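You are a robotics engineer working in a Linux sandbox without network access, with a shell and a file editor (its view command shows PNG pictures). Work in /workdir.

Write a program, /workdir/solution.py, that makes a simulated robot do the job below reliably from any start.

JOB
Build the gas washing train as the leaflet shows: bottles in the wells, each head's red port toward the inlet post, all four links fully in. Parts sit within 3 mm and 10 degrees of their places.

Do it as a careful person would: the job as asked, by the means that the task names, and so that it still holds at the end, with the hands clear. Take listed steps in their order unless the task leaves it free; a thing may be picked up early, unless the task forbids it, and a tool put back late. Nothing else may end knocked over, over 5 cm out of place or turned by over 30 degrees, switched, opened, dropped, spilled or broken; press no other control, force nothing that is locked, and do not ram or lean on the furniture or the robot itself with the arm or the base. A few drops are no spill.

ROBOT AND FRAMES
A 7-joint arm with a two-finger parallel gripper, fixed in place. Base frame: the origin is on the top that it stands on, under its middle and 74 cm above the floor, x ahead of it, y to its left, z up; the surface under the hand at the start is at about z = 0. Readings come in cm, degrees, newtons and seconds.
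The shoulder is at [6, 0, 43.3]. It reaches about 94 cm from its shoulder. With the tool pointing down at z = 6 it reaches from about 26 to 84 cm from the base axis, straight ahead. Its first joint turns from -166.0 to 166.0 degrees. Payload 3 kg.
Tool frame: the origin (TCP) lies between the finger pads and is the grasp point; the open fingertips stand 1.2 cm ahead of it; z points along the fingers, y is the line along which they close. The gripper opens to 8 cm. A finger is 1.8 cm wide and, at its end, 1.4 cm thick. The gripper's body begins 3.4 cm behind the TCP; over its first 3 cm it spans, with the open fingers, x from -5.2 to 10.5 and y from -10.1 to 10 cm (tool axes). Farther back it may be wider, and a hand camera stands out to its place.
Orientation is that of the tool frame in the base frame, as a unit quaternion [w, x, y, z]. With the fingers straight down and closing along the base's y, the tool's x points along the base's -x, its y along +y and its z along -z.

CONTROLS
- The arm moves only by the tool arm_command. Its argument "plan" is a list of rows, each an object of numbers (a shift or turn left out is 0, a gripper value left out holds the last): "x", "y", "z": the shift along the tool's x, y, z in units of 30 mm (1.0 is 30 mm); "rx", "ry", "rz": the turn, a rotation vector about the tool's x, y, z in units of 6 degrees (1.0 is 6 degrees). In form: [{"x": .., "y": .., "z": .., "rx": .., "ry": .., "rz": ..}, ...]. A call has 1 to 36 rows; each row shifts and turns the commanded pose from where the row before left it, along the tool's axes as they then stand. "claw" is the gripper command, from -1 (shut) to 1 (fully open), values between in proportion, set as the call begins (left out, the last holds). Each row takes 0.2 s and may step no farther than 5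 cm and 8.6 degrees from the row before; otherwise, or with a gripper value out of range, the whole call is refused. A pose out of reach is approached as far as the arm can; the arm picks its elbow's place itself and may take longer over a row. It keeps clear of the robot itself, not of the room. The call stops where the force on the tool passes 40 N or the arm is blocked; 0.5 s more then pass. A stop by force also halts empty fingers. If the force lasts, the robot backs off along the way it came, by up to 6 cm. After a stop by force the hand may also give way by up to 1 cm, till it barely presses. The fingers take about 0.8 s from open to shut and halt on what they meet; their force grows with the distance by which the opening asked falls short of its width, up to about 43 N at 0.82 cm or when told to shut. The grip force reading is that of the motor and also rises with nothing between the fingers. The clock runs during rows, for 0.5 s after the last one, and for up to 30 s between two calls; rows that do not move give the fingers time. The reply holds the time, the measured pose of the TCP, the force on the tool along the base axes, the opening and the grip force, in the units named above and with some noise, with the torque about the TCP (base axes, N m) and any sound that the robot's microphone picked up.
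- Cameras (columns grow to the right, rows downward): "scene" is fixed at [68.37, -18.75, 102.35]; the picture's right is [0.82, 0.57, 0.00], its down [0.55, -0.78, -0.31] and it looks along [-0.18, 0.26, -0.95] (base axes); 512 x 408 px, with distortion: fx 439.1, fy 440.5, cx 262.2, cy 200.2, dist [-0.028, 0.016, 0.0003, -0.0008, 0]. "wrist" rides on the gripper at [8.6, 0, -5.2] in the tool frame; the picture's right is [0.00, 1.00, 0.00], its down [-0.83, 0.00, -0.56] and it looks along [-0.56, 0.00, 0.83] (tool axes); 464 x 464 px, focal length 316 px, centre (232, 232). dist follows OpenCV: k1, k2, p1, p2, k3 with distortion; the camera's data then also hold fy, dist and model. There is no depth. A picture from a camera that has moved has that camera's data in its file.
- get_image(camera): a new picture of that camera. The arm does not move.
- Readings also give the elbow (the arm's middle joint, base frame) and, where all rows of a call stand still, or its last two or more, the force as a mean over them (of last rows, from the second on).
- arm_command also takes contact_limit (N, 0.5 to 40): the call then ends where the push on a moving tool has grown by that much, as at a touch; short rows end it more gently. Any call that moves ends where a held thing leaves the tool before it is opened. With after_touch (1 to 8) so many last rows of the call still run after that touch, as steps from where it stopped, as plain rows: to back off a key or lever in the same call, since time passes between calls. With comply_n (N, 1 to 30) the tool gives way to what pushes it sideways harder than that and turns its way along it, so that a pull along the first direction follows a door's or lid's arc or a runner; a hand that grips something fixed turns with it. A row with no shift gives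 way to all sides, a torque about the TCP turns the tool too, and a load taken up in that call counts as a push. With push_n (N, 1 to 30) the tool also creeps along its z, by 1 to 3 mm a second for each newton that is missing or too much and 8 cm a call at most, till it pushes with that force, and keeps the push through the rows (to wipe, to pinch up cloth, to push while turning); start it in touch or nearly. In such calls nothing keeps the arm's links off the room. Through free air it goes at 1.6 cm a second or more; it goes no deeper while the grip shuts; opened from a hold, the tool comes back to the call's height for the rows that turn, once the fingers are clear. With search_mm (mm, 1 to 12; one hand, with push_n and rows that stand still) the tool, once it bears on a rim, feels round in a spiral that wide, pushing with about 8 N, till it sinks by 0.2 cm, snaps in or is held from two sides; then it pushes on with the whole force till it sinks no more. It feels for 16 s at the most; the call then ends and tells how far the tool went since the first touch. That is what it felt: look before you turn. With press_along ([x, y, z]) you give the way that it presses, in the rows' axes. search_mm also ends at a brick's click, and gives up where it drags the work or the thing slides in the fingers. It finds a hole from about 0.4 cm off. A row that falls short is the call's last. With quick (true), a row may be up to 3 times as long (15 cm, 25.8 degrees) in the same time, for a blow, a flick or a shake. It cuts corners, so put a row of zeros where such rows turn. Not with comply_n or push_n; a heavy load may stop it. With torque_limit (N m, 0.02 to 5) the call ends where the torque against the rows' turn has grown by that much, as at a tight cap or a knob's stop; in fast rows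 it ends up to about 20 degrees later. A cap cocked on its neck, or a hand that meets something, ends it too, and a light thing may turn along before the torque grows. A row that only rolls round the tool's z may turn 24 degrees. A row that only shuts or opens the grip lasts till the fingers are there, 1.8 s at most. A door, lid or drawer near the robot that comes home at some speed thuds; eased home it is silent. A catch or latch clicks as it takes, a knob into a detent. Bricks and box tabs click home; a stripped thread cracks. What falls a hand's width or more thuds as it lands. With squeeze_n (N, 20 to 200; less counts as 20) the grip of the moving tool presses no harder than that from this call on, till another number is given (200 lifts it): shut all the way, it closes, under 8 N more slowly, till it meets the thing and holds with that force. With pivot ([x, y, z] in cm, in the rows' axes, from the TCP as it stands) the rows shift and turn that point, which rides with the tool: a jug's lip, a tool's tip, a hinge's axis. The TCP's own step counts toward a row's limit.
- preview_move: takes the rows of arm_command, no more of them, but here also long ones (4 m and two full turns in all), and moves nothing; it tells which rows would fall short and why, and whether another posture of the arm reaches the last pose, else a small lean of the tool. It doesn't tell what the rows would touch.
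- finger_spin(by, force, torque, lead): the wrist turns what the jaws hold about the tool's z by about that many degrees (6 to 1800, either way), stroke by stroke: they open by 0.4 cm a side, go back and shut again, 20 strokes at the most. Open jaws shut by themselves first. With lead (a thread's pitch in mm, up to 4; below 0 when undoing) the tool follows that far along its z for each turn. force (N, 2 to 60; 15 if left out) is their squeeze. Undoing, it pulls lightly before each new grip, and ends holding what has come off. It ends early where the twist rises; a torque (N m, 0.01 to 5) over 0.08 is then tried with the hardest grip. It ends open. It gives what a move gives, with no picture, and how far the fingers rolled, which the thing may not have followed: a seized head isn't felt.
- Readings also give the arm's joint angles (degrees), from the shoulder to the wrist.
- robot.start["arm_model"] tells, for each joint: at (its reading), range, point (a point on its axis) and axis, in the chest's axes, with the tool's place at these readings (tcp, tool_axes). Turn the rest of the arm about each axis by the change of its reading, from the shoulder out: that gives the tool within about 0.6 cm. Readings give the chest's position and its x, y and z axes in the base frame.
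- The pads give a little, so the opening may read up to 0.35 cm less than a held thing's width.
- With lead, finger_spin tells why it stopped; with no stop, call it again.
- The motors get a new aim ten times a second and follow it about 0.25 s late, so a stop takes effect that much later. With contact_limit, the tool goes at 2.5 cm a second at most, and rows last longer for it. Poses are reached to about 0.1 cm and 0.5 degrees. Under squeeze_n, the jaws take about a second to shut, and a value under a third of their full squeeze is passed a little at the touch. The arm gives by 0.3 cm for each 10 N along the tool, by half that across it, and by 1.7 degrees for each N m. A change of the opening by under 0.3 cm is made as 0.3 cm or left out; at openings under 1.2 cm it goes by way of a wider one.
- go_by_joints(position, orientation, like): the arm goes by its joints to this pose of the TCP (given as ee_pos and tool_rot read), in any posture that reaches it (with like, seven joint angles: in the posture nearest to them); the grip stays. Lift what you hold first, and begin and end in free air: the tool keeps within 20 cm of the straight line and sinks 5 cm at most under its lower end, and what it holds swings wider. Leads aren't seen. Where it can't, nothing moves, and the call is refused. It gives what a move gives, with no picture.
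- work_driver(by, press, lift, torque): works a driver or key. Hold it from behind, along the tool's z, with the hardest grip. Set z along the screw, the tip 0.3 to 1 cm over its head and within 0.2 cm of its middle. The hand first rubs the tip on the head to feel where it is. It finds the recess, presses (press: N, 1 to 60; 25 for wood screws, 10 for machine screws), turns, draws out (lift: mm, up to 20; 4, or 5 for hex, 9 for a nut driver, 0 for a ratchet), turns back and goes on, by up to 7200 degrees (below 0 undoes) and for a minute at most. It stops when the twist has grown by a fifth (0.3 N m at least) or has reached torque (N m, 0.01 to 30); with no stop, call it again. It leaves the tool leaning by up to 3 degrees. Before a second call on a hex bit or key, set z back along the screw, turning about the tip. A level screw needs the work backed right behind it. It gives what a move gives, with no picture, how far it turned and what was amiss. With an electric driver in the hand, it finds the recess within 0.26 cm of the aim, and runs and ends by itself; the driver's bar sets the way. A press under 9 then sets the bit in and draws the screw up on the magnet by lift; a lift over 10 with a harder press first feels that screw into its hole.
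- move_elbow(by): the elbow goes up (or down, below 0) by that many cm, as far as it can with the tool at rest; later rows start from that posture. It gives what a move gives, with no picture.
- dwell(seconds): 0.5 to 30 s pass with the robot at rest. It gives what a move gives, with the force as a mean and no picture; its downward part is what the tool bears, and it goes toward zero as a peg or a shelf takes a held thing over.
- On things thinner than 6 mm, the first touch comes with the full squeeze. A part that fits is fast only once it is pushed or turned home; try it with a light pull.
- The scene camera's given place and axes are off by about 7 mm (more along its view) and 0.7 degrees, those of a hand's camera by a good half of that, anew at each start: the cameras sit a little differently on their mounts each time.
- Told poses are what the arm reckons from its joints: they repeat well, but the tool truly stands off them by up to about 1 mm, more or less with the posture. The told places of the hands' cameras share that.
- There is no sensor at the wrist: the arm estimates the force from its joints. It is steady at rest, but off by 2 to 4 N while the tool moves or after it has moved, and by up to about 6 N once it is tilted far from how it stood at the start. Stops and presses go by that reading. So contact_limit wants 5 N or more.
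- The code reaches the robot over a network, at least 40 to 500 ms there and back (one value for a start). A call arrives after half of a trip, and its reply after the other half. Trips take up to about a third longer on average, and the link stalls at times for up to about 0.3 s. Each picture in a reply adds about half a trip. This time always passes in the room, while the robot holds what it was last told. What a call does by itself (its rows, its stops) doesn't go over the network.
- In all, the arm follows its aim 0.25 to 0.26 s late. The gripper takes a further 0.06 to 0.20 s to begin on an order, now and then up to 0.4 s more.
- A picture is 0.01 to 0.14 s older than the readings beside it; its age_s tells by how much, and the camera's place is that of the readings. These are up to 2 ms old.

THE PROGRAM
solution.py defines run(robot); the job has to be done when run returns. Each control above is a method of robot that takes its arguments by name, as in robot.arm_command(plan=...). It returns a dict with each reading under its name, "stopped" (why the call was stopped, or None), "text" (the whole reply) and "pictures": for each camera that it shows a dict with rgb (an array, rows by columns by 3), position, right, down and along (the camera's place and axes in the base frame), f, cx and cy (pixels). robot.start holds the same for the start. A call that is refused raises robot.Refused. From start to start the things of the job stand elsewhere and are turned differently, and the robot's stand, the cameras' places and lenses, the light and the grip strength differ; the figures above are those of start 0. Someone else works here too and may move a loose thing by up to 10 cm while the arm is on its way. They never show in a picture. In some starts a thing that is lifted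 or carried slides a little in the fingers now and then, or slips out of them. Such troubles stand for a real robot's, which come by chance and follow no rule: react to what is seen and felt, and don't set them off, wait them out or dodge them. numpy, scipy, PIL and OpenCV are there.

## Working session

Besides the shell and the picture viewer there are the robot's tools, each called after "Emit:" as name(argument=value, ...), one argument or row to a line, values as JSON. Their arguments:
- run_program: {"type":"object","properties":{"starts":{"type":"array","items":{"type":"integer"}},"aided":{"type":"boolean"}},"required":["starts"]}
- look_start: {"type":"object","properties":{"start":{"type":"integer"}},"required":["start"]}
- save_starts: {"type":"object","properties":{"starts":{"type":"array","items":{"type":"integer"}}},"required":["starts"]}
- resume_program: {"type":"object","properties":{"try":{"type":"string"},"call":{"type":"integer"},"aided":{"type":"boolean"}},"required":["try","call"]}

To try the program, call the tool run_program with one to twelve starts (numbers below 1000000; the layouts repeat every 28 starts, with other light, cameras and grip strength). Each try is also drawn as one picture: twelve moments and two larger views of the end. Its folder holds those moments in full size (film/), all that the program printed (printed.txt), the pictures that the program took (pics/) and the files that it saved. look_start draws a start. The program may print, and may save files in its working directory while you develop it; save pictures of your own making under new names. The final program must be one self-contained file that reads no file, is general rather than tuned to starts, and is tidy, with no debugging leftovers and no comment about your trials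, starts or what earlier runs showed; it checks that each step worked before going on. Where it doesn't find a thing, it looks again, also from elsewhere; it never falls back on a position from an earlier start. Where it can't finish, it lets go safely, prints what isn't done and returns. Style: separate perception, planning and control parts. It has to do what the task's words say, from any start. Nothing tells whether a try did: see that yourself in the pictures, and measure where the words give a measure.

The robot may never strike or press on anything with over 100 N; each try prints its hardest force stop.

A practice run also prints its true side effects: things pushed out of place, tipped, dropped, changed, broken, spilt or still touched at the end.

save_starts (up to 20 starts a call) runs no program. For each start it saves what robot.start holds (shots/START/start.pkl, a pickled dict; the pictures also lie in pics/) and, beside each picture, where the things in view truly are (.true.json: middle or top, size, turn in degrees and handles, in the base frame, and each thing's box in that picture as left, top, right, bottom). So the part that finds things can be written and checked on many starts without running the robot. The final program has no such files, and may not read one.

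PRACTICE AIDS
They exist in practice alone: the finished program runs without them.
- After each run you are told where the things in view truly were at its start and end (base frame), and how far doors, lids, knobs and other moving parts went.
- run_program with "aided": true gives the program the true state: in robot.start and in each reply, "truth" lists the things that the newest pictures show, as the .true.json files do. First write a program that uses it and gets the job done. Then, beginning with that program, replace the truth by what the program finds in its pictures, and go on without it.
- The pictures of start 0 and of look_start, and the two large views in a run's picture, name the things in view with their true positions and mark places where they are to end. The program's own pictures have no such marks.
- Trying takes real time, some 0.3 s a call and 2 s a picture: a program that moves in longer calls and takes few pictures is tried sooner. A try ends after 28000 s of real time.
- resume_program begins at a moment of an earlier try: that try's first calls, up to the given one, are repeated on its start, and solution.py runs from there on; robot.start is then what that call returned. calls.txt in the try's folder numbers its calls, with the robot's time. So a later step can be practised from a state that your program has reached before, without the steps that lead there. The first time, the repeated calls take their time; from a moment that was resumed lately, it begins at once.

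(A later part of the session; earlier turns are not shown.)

```bash
cd /workdir && ls && wc -l src/*.py
```

```text
base.py
build.py
draw.py
exp1.py
exp2.py
exp3.py
exp4.py
exp5.py
geo.py
lib.py
m0.npy
meas.py
mont.py
o1.txt
o2.txt
pics
runs
scenes
shots
solution.py
src
start0
summ.py
t1.py
t2.py
t3.py
t4.py
t5.py
truth.py
up.py
v
  140 src/a1_model.py
  140 src/a2_solids.py
  171 src/b1_view.py
  157 src/b2_fit.py
  316 src/b3_parts.py
  115 src/c1_kin.py
   41 src/c2_world.py
   77 src/c3_path.py
  246 src/c4_grasp.py
   72 src/d1_arm.py
 1475 total
```

```bash
cd /workdir && cat src/a1_model.py src/a2_solids.py
```

```text
"""Builds the gas washing train: bottles into the wells, heads onto the bottles, links into the ports.

Lengths are in cm, angles in degrees, poses are 4 x 4 matrices in the base frame.
The file has four parts: the model of the kit, perception, planning and control.
"""
import itertools
from dataclasses import dataclass

import cv2
import numpy as np
from scipy.ndimage import correlate1d, map_coordinates
from scipy.optimize import least_squares
from scipy.spatial.transform import Rotation

# ======================================================================================
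# Model: frames and the dimensions of the kit
# ======================================================================================

UP = np.array([0.0, 0.0, 1.0])
STAGES = ("bottle", "head", "link")

# Kit frame: on the table under the second well, x along the wells away from the inlet post.
BOARD_TOP, BOARD_MIDDLE, BOARD_HALF = 1.0, (0.0, -3.0), (31.0, 14.5)
BLOCK_TOP, BLOCK_HALF = 5.2, (13.6, 3.3)
POST_X, WELL_X, WELL_FLOOR, WELL_RADIUS = -11.2, (-5.6, 0.0, 5.6, 11.2), 2.2, 1.73
TRAIN_TOP, PORT_OFFSET, PORT_DEPTH = 12.8, 0.9, 1.2
STRIP_Y, STRIP_TOP, STRIP_HALF = -12.5, 2.15, (14.2, 1.1)
STRIP_HOLES, STRIP_HOLE_RADIUS = (-12.7, -8.9, -5.5, -1.7, 1.7, 5.5, 8.9, 12.7), 0.35
RACK_X, RACK_Y, RACK_TOP, RACK_HALF = 23.5, (-12.3, -6.1, 0.1, 6.3), 9.4, (2.3, 12.2)

# Bottle frame: in the middle of its foot, z toward the mouth.
BOTTLE_RADIUS, BOTTLE_HEIGHT, BAND_Z, BAND_WIDTH = 1.6, 8.6, 7.62, 0.55
# Head frame: in the middle of its top face, z up, the red port toward -x.
HEAD_RADIUS, HEAD_HEIGHT, HEAD_LENGTH, RED_RADIUS, PORT_RADIUS = 1.7, 2.0, 9.0, 0.73, 0.45
# Link frame: midway between the tips of its legs, x along the bridge, z toward the blue grip.
LEG_X, LEG_RADIUS, LEG_LENGTH = 1.9, 0.3, 2.9
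GRIP_Z, GRIP_HALF, GRIP_ROUNDING = 3.6, np.array([1.06, 0.64, 0.89]), 0.16

# The leaflet leans backward. Its frame: in the middle of its lower edge, y toward its back.
LEAFLET_WIDTH, LEAFLET_LENGTH, LEAFLET_SLOPE, LEAFLET_HEIGHT = 42.0, 29.7, 62.0, 26.5
LEAFLET_PRINTS = ((-15.9, 10.25), (-14.2, 9.65), (-12.5, 8.95), (-10.85, 8.35), (-8.15, 13.6), (-3.15, 11.9),
                  (-1.0, 11.0), (1.15, 10.2), (3.3, 9.4), (10.2, 6.85), (12.6, 6.85), (15.0, 6.85), (17.4, 6.85))


def unit(v):
    v = np.asarray(v, float)
    return v / np.maximum(np.linalg.norm(v, axis=-1, keepdims=True), 1e-9)


def pose(position=(0, 0, 0), axes=None):
    result = np.eye(4)
    result[:3, 3] = position
    if axes is not None:
        result[:3, :3] = axes
    return result


def shift(x=0.0, y=0.0, z=0.0):
    return pose((x, y, z))


def turn(axis, degrees):
    i, j = {"x": (1, 2), "y": (2, 0), "z": (0, 1)}[axis]
    result = np.eye(4)
    result[i, i] = result[j, j] = np.cos(np.radians(degrees))
    result[j, i] = np.sin(np.radians(degrees))
    result[i, j] = -result[j, i]
    return result


def nudge(six):
    """The pose for a shift and a rotation vector."""
    return pose(six[:3], cv2.Rodrigues(np.radians(np.asarray(six[3:6], float)))[0])


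def inverse(frame):
    return pose(-frame[:3, :3].T @ frame[:3, 3], frame[:3, :3].T)


def carry(frame, points):
    """Points of a frame, expressed in its parent."""
    return np.asarray(points, float) @ frame[:3, :3].T + frame[:3, 3]


def moved(frame, vector):
    return pose(vector) @ frame


def frame_along(position, z):
    """A frame with the given z axis and a level y axis."""
    z = unit(z)
    y = np.cross(UP, z)
    y = unit(y) if np.linalg.norm(y) > 1e-4 else np.array([0.0, 1.0, 0.0])
    return pose(position, np.c_[np.cross(y, z), y, z])


def angle_between(a, b):
    return np.degrees(np.arccos(np.clip(unit(a) @ unit(b), -1, 1)))


def pose_gap(a, b):
    """Distance and angle between two poses."""
    cosine = (np.trace(a[:3, :3].T @ b[:3, :3]) - 1) / 2
    return np.linalg.norm(a[:3, 3] - b[:3, 3]), np.degrees(np.arccos(np.clip(cosine, -1, 1)))


def heading(vector):
    return np.degrees(np.arctan2(vector[1], vector[0]))


def circle(radius, count=32, centre=(0, 0, 0)):
    angles = np.linspace(0, 2 * np.pi, count, endpoint=False)
    return np.c_[radius * np.cos(angles), radius * np.sin(angles), np.zeros(count)] + centre


@dataclass(eq=False)
class Part:
    kind: str
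    pose: np.ndarray
    seated: bool = False
    moves: int = 0

    @property
    def mark(self):
        """The middle of its coloured feature."""
        return carry(self.pose, [0, 0, {"bottle": BAND_Z, "head": 0.0, "link": GRIP_Z}[self.kind]])

    @property
    def tilt(self):
        return angle_between(self.pose[:3, 2], UP)

    @property
    def upright(self):
        return self.tilt < 20


class Trouble(Exception):
    """A step did not work out; the scene has to be looked at again."""


@dataclass
class Solid:
    """A box, or a cylinder round its frame's z axis. Upright parts can stand in a holed one."""
    frame: np.ndarray
    half: np.ndarray
    round: bool = False
    holed: bool = False
    floor: bool = False

    def distance(self, points):
        local = np.abs((points - self.frame[:3, 3]) @ self.frame[:3, :3])
        if self.round:
            excess = np.stack([np.hypot(local[..., 0], local[..., 1]), local[..., 2]], -1) - self.half[1:]
        else:
            excess = local - self.half
        return np.linalg.norm(np.maximum(excess, 0), axis=-1) + np.minimum(excess.max(-1), 0)

    def hides(self, eye, points):
        """Which points it hides from the eye."""
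        half = self.half * ([0.9, 0.9, 1] if self.round else 1) - 0.08
        start = (eye - self.frame[:3, 3]) @ self.frame[:3, :3]
        way = (points - eye) @ self.frame[:3, :3] + 1e-9
        first, second = (-half - start) / way, (half - start) / way
        enter, leave = np.minimum(first, second).max(-1), np.maximum(first, second).min(-1)
        return (enter < leave) & (enter > 0) & (enter < 1 - 0.3 / np.linalg.norm(way, axis=-1))

    def surface(self, spacing):
        """Points on its surface."""
        steps = [np.linspace(-h, h, int(np.ceil(2 * h / spacing)) + 1) for h in self.half]
        if self.round:
            count = max(6, int(2 * np.pi * self.half[0] / spacing))
            rings = [circle(self.half[0], count, (0, 0, z)) for z in steps[2]]
            return carry(self.frame, np.concatenate(rings + [[[0, 0, -self.half[2]], [0, 0, self.half[2]]]]))
        grid = np.stack(np.meshgrid(*steps), -1).reshape(-1, 3)
        return carry(self.frame, grid[(np.abs(grid) > self.half - 1e-6).any(1)])


def box(frame, x, y, z, **marks):
    """The box that spans the ranges x, y and z of a frame."""
    spans = np.array([x, y, z], float)
    return Solid(frame @ pose(spans.mean(1)), np.abs(spans[:, 1] - spans[:, 0]) / 2, **marks)


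def cylinder(frame, x, y, z, radius, **marks):
    return Solid(frame @ shift(x, y, np.mean(z)), np.array([radius, radius, abs(z[1] - z[0]) / 2]), True, **marks)


def span(middle, half):
    return middle - half, middle + half


def part_solids(kind, frame):
    if kind == "bottle":
        return [cylinder(frame, 0, 0, (0, BOTTLE_HEIGHT), BOTTLE_RADIUS, holed=True)]
    if kind == "head":
        return [cylinder(frame, 0, 0, (-HEAD_HEIGHT, 0), HEAD_RADIUS, holed=True),
                cylinder(frame, 0, 0, (-3.3, -HEAD_HEIGHT), 1.3),
                cylinder(frame, -PORT_OFFSET, 0, (-HEAD_LENGTH, -3.3), 0.25)]
    legs = [cylinder(frame, x, 0, (0, GRIP_Z), LEG_RADIUS) for x in (-LEG_X, LEG_X)]
    bridge = box(frame, span(0, LEG_X), span(0, LEG_RADIUS), span(GRIP_Z, LEG_RADIUS))
    return legs + [bridge, Solid(frame @ shift(z=GRIP_Z), GRIP_HALF)]


def stand_solids():
    base = np.eye(4)
    return [box(base, (-22, 14.5), (-13.5, 23), (6.3, 10.3)), cylinder(base, 3, 0, (0, 7), 10.0),
            cylinder(base, 5, 0, (10, 24), 8.5), cylinder(base, 6, 0, (24, 50), 8.0),
            cylinder(base, -17, 18, (10, 140), 4.5), box(base, (-200, 200), (-200, 200), (-50, 0), floor=True)]


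def kit_solids(kit):
    rack_y = np.mean(RACK_Y)
    sides = [box(kit, span(RACK_X, RACK_HALF[0]), span(rack_y + s * (RACK_HALF[1] - 0.3), 0.3), (1, RACK_TOP))
             for s in (-1, 1)]
    return sides + [
        box(kit, span(BOARD_MIDDLE[0], BOARD_HALF[0]), span(BOARD_MIDDLE[1], BOARD_HALF[1]), (-1, BOARD_TOP),
            floor=True),
        box(kit, span(0, BLOCK_HALF[0]), span(0, BLOCK_HALF[1]), (0, BLOCK_TOP), holed=True),
        box(kit, span(0, STRIP_HALF[0]), span(STRIP_Y, STRIP_HALF[1]), (0, STRIP_TOP), holed=True),
        box(kit, span(RACK_X, RACK_HALF[0]), span(rack_y, RACK_HALF[1]), (RACK_TOP - 0.7, RACK_TOP), holed=True),
        cylinder(kit, POST_X, 0, (BLOCK_TOP, TRAIN_TOP), HEAD_RADIUS, holed=True),
        box(kit, (POST_X - 3.5, POST_X), span(0, 0.6), (6.3, 8.5))]


def leaflet_solids(leaflet):
    """The sheet, with the room behind it where its prop stands."""
    sheet = leaflet @ turn("x", LEAFLET_SLOPE)
    return [box(sheet, span(0, LEAFLET_WIDTH / 2 + 0.3), (-8, LEAFLET_LENGTH + 0.5), (-17, 0.1))]


class Scene:
    """What is known of the table: the kit's frame, the leaflet's frame and the loose parts."""

    def __init__(self):
        self.kit, self.leaflet, self.parts = None, None, []

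    def of_kind(self, kind, seated=None):
        return [p for p in self.parts if p.kind == kind and seated in (None, p.seated)]

    def fixtures(self):
        solids = stand_solids()
        if self.kit is None:
            return solids + [box(np.eye(4), (-200, 200), (-200, 200), (-1, LEAFLET_HEIGHT))]
        if self.leaflet is None:
            return solids + kit_solids(self.kit) + [box(self.kit, (-35, 40), (16, 60), (0, LEAFLET_HEIGHT))]
        return solids + kit_solids(self.kit) + leaflet_solids(self.leaflet)

    def solids(self, without=()):
        loose = [s for p in self.parts if p not in without for s in part_solids(p.kind, p.pose)]
        return self.fixtures() + loose

    def screens(self):
        """The solids that can hide a part from the camera."""
        return self.solids(without=self.of_kind("bottle") + self.of_kind("link"))

    def seat(self, kind, index):
        """The pose of a part in the finished train."""
        if kind == "bottle":
            return self.kit @ shift(WELL_X[index], 0, WELL_FLOOR)
        if kind == "head":
            return self.kit @ shift(WELL_X[index], 0, TRAIN_TOP)
        return self.kit @ shift(WELL_X[index] - PORT_OFFSET - LEG_X, 0, TRAIN_TOP - PORT_DEPTH)

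    def seat_of(self, part):
        """The index of the seat that a part is in, or None."""
        for index in range(4):
            seat = self.seat(part.kind, index)
            if np.linalg.norm(part.mark - Part(part.kind, seat).mark) < 0.6 and part.tilt < 10:
                yaw = angle_between(part.pose[:3, 0], seat[:3, 0])
                if {"bottle": 0, "head": yaw, "link": min(yaw, 180 - yaw)}[part.kind] < 9:
                    return index
        return None

    def open_seats(self, kind):
        return sorted(set(range(4)) - {self.seat_of(part) for part in self.of_kind(kind, seated=True)})

    def finished_train(self):
        return [s for kind in STAGES for index in range(4) for s in part_solids(kind, self.seat(kind, index))]
```

```bash
cd /workdir && cat src/b1_view.py src/b2_fit.py
```

```text
# ======================================================================================
# Perception
# ======================================================================================


def camera_pose(picture):
    axes = Rotation.from_matrix(np.c_[picture["right"], picture["down"], picture["along"]])
    return pose(picture["position"], axes.as_matrix())


class View:
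    """A picture, its camera, and the colour channels that the searches use."""

    def __init__(self, picture, told=None):
        self.told = camera_pose(picture) if told is None else told
        self.correct(np.zeros(6))
        self.focal = np.array([picture["f"], picture.get("fy", picture["f"])])
        self.centre = np.array([picture["cx"], picture["cy"]])
        self.distortion = picture.get("dist")
        rgb = cv2.GaussianBlur(np.asarray(picture["rgb"], np.float32), (0, 0), 0.6)
        self.size = np.array(rgb.shape[1::-1])
        bright = rgb[rgb.mean(2) > np.percentile(rgb.mean(2), 70)]
        tint = np.median(bright / bright.mean(1, keepdims=True), axis=0)
        red, green, blue = cv2.split(rgb / tint.astype(np.float32))
        self.grey = np.log((red + green + blue) / 3 + 12)
        self.light = (red + green + blue) / 3 / np.median(bright)
        self.blue_mask = np.clip(6 * (blue - np.maximum(red, green)) / (blue + 25) - 0.4, 0, 1)
        self.red_mask = np.clip(6 * (red - np.maximum(green, blue)) / (red + 25) - 0.5, 0, 1)
        self.blue_edge = (blue - (red + green) / 2) / np.median(bright)
        self.red_edge = (red - (green + blue) / 2) / np.median(bright)
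        self.busy = np.clip(np.hypot(*np.gradient(self.grey)), 0, 0.08) / 0.08
        self.hidden = np.zeros(self.grey.shape, np.uint8)

    def correct(self, error):
        """Applies the camera's error on its mount: a shift and a turn in its own axes."""
        self.pose = self.told @ nudge(error)
        self.eye = self.pose[:3, 3]

    def project(self, points, camera=None):
        camera = self.pose if camera is None else camera
        local = (np.asarray(points, float) - camera[:3, 3]) @ camera[:3, :3]
        flat = local[..., :2] / np.maximum(local[..., 2:], 0.5)
        if self.distortion is not None:
            k1, k2, p1, p2, k3 = self.distortion
            x, y = np.clip(flat[..., 0], -1.2, 1.2), np.clip(flat[..., 1], -1.2, 1.2)
            r = x * x + y * y
            gain = 1 + r * (k1 + r * (k2 + r * k3))
            flat = np.stack([x * gain + 2 * p1 * x * y + p2 * (r + 2 * x * x),
                             y * gain + p1 * (r + 2 * y * y) + 2 * p2 * x * y], -1)
        return np.where(local[..., 2:] > 0.5, flat * self.focal + self.centre, -1000.0)

    def ray(self, pixels):
        flat = (np.asarray(pixels, float) - self.centre) / self.focal
        return unit(np.concatenate([flat, np.ones(flat.shape[:-1] + (1,))], -1) @ self.pose[:3, :3].T)

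    def scale(self, point):
        """Pixels per cm at a point."""
        return self.focal[0] / max((point - self.eye) @ self.pose[:3, 2], 1.0)

    def shows(self, pixels):
        inside = ((pixels > 2) & (pixels < self.size - 3)).all(-1)
        index = np.where(inside[..., None], np.rint(pixels), 0).astype(int)
        return inside & (self.hidden[index[..., 1], index[..., 0]] == 0)

    def sees(self, points, solids):
        """Which points are in the picture with nothing in front of them."""
        result = self.shows(self.project(points))
        for solid in solids:
            result &= ~solid.hides(self.eye, points)
        return result

    def hide(self, points):
        """Marks the convex outline of the points as hidden."""
        cv2.fillConvexPoly(self.hidden, cv2.convexHull(np.rint(self.project(points)).astype(np.int32)), 1)


class HandCamera:
    """Turns pictures from the hand's camera into views that agree with the arm's readings."""

    def __init__(self, picture, tool):
        self.mount = inverse(tool) @ camera_pose(picture)
        self.error = None

    def view(self, picture, position, opening):
        tool = pose(position, camera_pose(picture)[:3, :3] @ self.mount[:3, :3].T)
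        view = View(picture, tool @ self.mount)
        view.tool, slack = tool, 0.5
        if self.error is not None:
            view.correct(self.error)
            slack = 0.1
        for side, (near, far) in itertools.product((-1, 1), ((0, 4), (4, 8))):
            profile = ((-slack, 1.2), (1.4 + slack, 1.2), (-slack, -0.7), (1.5 + slack, -0.7),
                       (0.5 - slack, -0.6), (2.0 + slack, -0.6), (0.8 - slack, -3.4), (2.8 + slack, -2.3))[near:far]
            view.hide(carry(tool, [(x, side * (opening / 2 + y), z + slack)
                                   for x in (-0.95 - slack, 0.95 + slack) for y, z in profile]))
        return view


def sample(image, pixels):
    return map_coordinates(image, [pixels[..., 1], pixels[..., 0]], order=1, mode="nearest")


def evidence(views, images, frames, points):
    """For each frame, the mean of the images at its points, summed over the views."""
    placed = np.asarray(points, float) @ frames[:, :3, :3].transpose(0, 2, 1) + frames[:, None, :3, 3]
    total = np.zeros(len(frames))
    for view, image in zip(views, images):
        pixels = view.project(placed)
        total += (sample(image, pixels) * view.shows(pixels)).mean(1)
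    return total


def frames_around(frame, xs, ys, yaws):
    shifts = np.array([shift(x, y) for x in xs for y in ys])
    return (frame @ shifts[:, None] @ np.array([turn("z", yaw) for yaw in yaws])).reshape(-1, 4, 4)


def spread(image, pixels):
    """The image's bright spots, widened for a coarse search."""
    return cv2.GaussianBlur(cv2.dilate(image, np.ones((3, 3))), (0, 0), pixels)


def find_leaflet(views, kit):
    """The leaflet's frame from the blue links printed on it, or None."""
    prints = carry(turn("x", LEAFLET_SLOPE), np.c_[LEAFLET_PRINTS, np.zeros(len(LEAFLET_PRINTS))])
    frame = kit @ shift(3, 20)
    views = [v for v in views if v.shows(v.project(carry(frame, prints))).any()]
    for extent, step, blur in (((20, 12, 30), (0.7, 0.6, 2.5), 3.0), ((1.2, 1, 4), (0.15, 0.1, 0.5), 1.5)):
        frames = frames_around(frame, *(np.arange(-e, e + 0.01, s) for e, s in zip(extent, step)))
        score = evidence(views, [spread(v.blue_mask, blur) for v in views], frames, prints)
        frame = frames[score.argmax()]
    return frame if score.max() > 0.8 else None


def map_from_above(view, image, xs, ys, z):
    """The image as it would look on the level plane at height z, and where that is in view."""
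    grid = np.stack(np.broadcast_arrays(xs[None, :], ys[:, None], z), -1)
    pixels = view.project(grid)
    return sample(image, pixels).astype(np.float32), view.shows(pixels)


def find_kit(views):
    """The kit's frame to a cm or two: a dark board with a light strip and a row of red ports."""
    cell = 0.5
    xs, ys = np.arange(-30, 125, cell), np.arange(-110, 110, cell)
    contrast, ports, seen = (np.zeros((len(ys), len(xs)), np.float32) for _ in range(3))
    for view in views:
        grey, visible = map_from_above(view, view.grey, xs, ys, 1.5)
        red, red_visible = map_from_above(view, 0.15 * view.red_mask, xs, ys, RACK_TOP + HEAD_HEIGHT)
        contrast += np.clip(grey - cv2.GaussianBlur(grey, (0, 0), 3 / cell), -0.15, 0.15) * visible
        ports += cv2.GaussianBlur(cv2.dilate(red * red_visible, np.ones((3, 3))), (0, 0), 0.6 / cell)
        seen += visible
    contrast, ports = contrast / np.maximum(seen, 1), ports / np.maximum(seen, 1)
    v, u = np.mgrid[-80:81, -80:81] * cell
    best = (-np.inf, None)
    for yaw in range(0, 360, 2):
        x, y = (np.stack([u, v], -1) @ turn("z", yaw)[:2, :2]).transpose(2, 0, 1)
        outside = np.maximum(np.abs(x - BOARD_MIDDLE[0]) - BOARD_HALF[0], np.abs(y - BOARD_MIDDLE[1]) - BOARD_HALF[1])
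        off_strip = np.maximum(np.abs(x) - STRIP_HALF[0], np.abs(y - STRIP_Y) - STRIP_HALF[1])
        dots = sum(np.hypot(x - RACK_X + 0.8, y - rack_y) < 0.6 for rack_y in RACK_Y) * 1.0
        shape = sum(sign * zone / zone.sum() for sign, zone in (
            (1, np.abs(outside - 1) < 0.8), (-1, np.abs(outside + 1) < 0.8),
            (1, off_strip < 0), (-1, np.abs(off_strip - 1.2) < 0.8)))
        score = (cv2.filter2D(contrast, -1, shape.astype(np.float32), borderType=cv2.BORDER_CONSTANT)
                 + cv2.filter2D(ports, -1, (dots / dots.sum()).astype(np.float32), borderType=cv2.BORDER_CONSTANT))
        _, value, _, (column, row) = cv2.minMaxLoc(score)
        if value > best[0]:
            best = (value, shift(xs[column], ys[row]) @ turn("z", yaw))
    return best


@dataclass
class Outline:
    """Points of a model's outline, and where a picture shows that outline."""
    view: View
    points: np.ndarray
    normals: np.ndarray
    pixels: np.ndarray
    sought: int

    def misfit(self, frame, camera=None):
        return ((self.view.project(carry(frame, self.points), camera) - self.pixels) * self.normals).sum(1)


def outline_normals(view, frame, points, tangents, outward):
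    """The pixels of model points, and the outline's outward normals in the picture."""
    pixels = view.project(carry(frame, points))
    along = unit(view.project(carry(frame, points + 0.01 * tangents)) - pixels)
    normals = np.c_[along[:, 1], -along[:, 0]]
    side = ((view.project(carry(frame, points + 0.01 * outward)) - pixels) * normals).sum(1)
    return pixels, normals * np.where(side < 0, -1, 1)[:, None]


def trace_outline(view, image, frame, curve, reach, pattern, least, solids=()):
    """Searches across a curve (points, tangents, outward) for a pattern in the image.

    The pattern is "rise" or "fall" (going outward), "step" (either), or a stripe's width in pixels.
    """
    shown = view.sees(carry(frame, curve[0]), solids)
    points = curve[0][shown]
    pixels, normals = outline_normals(view, frame, *(column[shown] for column in curve))
    if isinstance(pattern, str):
        kernel = np.array([-0.5, -0.5, 0, 0.5, 0.5]) * (-1 if pattern == "fall" else 1)
    else:
        inner, outer = 2 * int(max(pattern, 2)) + 1, 4 + int(pattern / 3)
        kernel = np.r_[np.full(outer, -0.5 / outer), np.full(inner, 1 / inner), np.full(outer, -0.5 / outer)]
    steps, rim = int(2 * reach), len(kernel) // 2
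    offsets = np.arange(-steps - rim, steps + rim + 1) / 2
    profile = sample(image, pixels[:, None] + normals[:, None] * offsets[None, :, None])
    response, offsets = correlate1d(profile, kernel, axis=1)[:, rim:-rim], offsets[rim:-rim]
    if pattern == "step":
        response = np.abs(response)
    best = (response * (1 - 0.4 * (offsets / reach) ** 2)).argmax(1).clip(1, len(offsets) - 2)
    before, peak, after = (response[np.arange(len(best)), best + i] for i in (-1, 0, 1))
    fine = offsets[best] + 0.5 * np.clip((after - before) / np.maximum(4 * peak - 2 * (before + after), 1e-6), -1, 1)
    found = peak > least
    return Outline(view, points[found], normals[found], (pixels + normals * fine[:, None])[found], len(points))


def ring(radius, centre=(0, 0, 0), count=24):
    spokes = circle(1.0, count)
    return spokes * radius + centre, np.cross(UP, spokes), spokes


def joined(curves):
    return tuple(np.concatenate(column) for column in zip(*curves))


def flanks(view, frame, radius, heights, x=0.0):
    """The two straight sides of the outline of a cylinder along the frame's z."""
    eye = (carry(inverse(frame), view.eye) - [x, 0, 0]) * [1, 1, 0]
    cosine = min(radius / max(np.linalg.norm(eye), 1e-6), 1.0)
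    curves = []
    for side in (-1, 1):
        out = unit(eye) * cosine + side * np.cross(UP, unit(eye)) * np.sqrt(1 - cosine ** 2)
        points = np.outer(heights, UP) + out * radius + [x, 0, 0]
        curves.append((points, np.tile(UP, (len(points), 1)), np.tile(out, (len(points), 1))))
    return joined(curves)


def fit_pose(frame, tracer, reaches, freedom, pivot=(0, 0, 0)):
    """Fits a frame to the outlines that tracer(frame, reach) finds, for each reach in turn.

    freedom: how far the frame is expected to be off along and about its axes, at the pivot.
    """
    first, freedom = frame @ pose(pivot), np.asarray(freedom, float)
    back, free, values = pose(-np.asarray(pivot, float)), np.flatnonzero(freedom), np.zeros(6)

    def placed(x):
        values[free] = x
        return first @ nudge(values) @ back

    def misfit(x):
        candidate = placed(x)
        return np.concatenate([o.misfit(candidate) for o in outlines] + [x / freedom[free]])

    x, outlines = np.zeros(len(free)), []
    for reach in reaches:
        outlines = tracer(frame, reach)
        if sum(len(o.points) for o in outlines) < 8:
            break
        for _ in range(3):
            errors = misfit(x)
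            slopes = np.array([(misfit(x + step) - errors) / step.sum() for step in np.diag(freedom[free] * 1e-3)]).T
            weights = 1 / np.sqrt(1 + (errors / max(0.7, reach / 3)) ** 2)
            weights[-len(free):] = 1
            x = x - np.linalg.lstsq(slopes * weights[:, None], errors * weights, rcond=None)[0]
        frame = placed(x)
    return frame


def kit_outlines(view, kit, reach):
    """The strip's holes, the wells and the inlet post's top in a picture."""
    holes = joined([ring(STRIP_HOLE_RADIUS, (x, STRIP_Y, STRIP_TOP), 12) for x in STRIP_HOLES])
    wells = joined([ring(WELL_RADIUS, (x, 0, BLOCK_TOP), 16) for x in WELL_X])
    return [trace_outline(view, view.light, kit, holes, reach, "rise", 0.08),
            trace_outline(view, view.light, kit, wells, reach, "step", 0.025),
            trace_outline(view, view.light, kit, top_rim(view, kit, (POST_X, 0, TRAIN_TOP)), reach, "fall", 0.08)]


def top_rim(view, frame, centre):
    """The far half of a head's top edge, which stands out against what lies behind it."""
    points, tangents, spokes = ring(HEAD_RADIUS - 0.02, centre - 0.04 * UP, 36)
    far = (unit(carry(inverse(frame), view.eye) - points) * spokes).sum(1) < 0
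    return points[far], tangents[far], spokes[far]


def match_strip(view, kit):
    """The kit's frame as this picture alone puts the strip's holes, or None if it shows too few."""
    holes = np.array([(x, STRIP_Y, STRIP_TOP) for x in STRIP_HOLES])
    holes = holes[view.shows(view.project(carry(kit, holes)))]
    if len(holes) < 4:
        return None
    steps = np.arange(-1.4, 1.41, 0.1)
    frames = [kit @ shift(x, y + STRIP_Y) @ turn("z", yaw) @ shift(y=-STRIP_Y)
              for x in steps for y in steps for yaw in np.arange(-2, 2.1, 0.5)]
    probe = holes[:, None] + np.r_[[[0, 0, 0]], circle(0.65, 6)]
    grey = sample(view.grey, view.project(np.array([carry(frame, probe) for frame in frames])))
    depth = np.clip(grey[..., 1:].min(-1) - grey[..., 0], 0, 1.2).sum(1)
    return frames[depth.argmax()] if depth.max() > 1.5 else None


def calibrate(views, kit):
    """Fits the kit's frame and the error of the hand camera's mount together, to pictures from many sides."""
    holes = np.array([(x, STRIP_Y, STRIP_TOP) for x in STRIP_HOLES])
    outlines = []
    for view in views:
        matched = match_strip(view, kit)
        if matched is not None:
            pixels = view.project(carry(matched, holes))
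            shown = view.shows(pixels)
            outlines += [Outline(view, holes[shown], np.tile(n, (shown.sum(), 1)), pixels[shown], 0) for n in np.eye(2)]
    if len(outlines) < 6:
        return None, None

    def misfit(x):
        frame, mount = kit @ nudge(x[6:]), nudge(x[:6])
        expected = x / [0.5, 0.5, 0.5, 0.5, 0.5, 0.5, 2, 2, 0.03, 0.01, 0.01, 2]
        return np.concatenate([o.misfit(frame, o.view.told @ mount) for o in outlines] + [expected])

    x = np.zeros(12)
    for reach in (0, 4, 2.5, 2):
        if reach:
            outlines = [o for view in views for o in kit_outlines(view, kit @ nudge(x[6:]), reach)]
        x = least_squares(misfit, x, loss="cauchy", f_scale=0.6 if reach else 3.0).x
        for view in views:
            view.correct(x[:6])
    return kit @ nudge(x[6:] * [1, 1, 1, 0, 0, 1]), x[:6]
```

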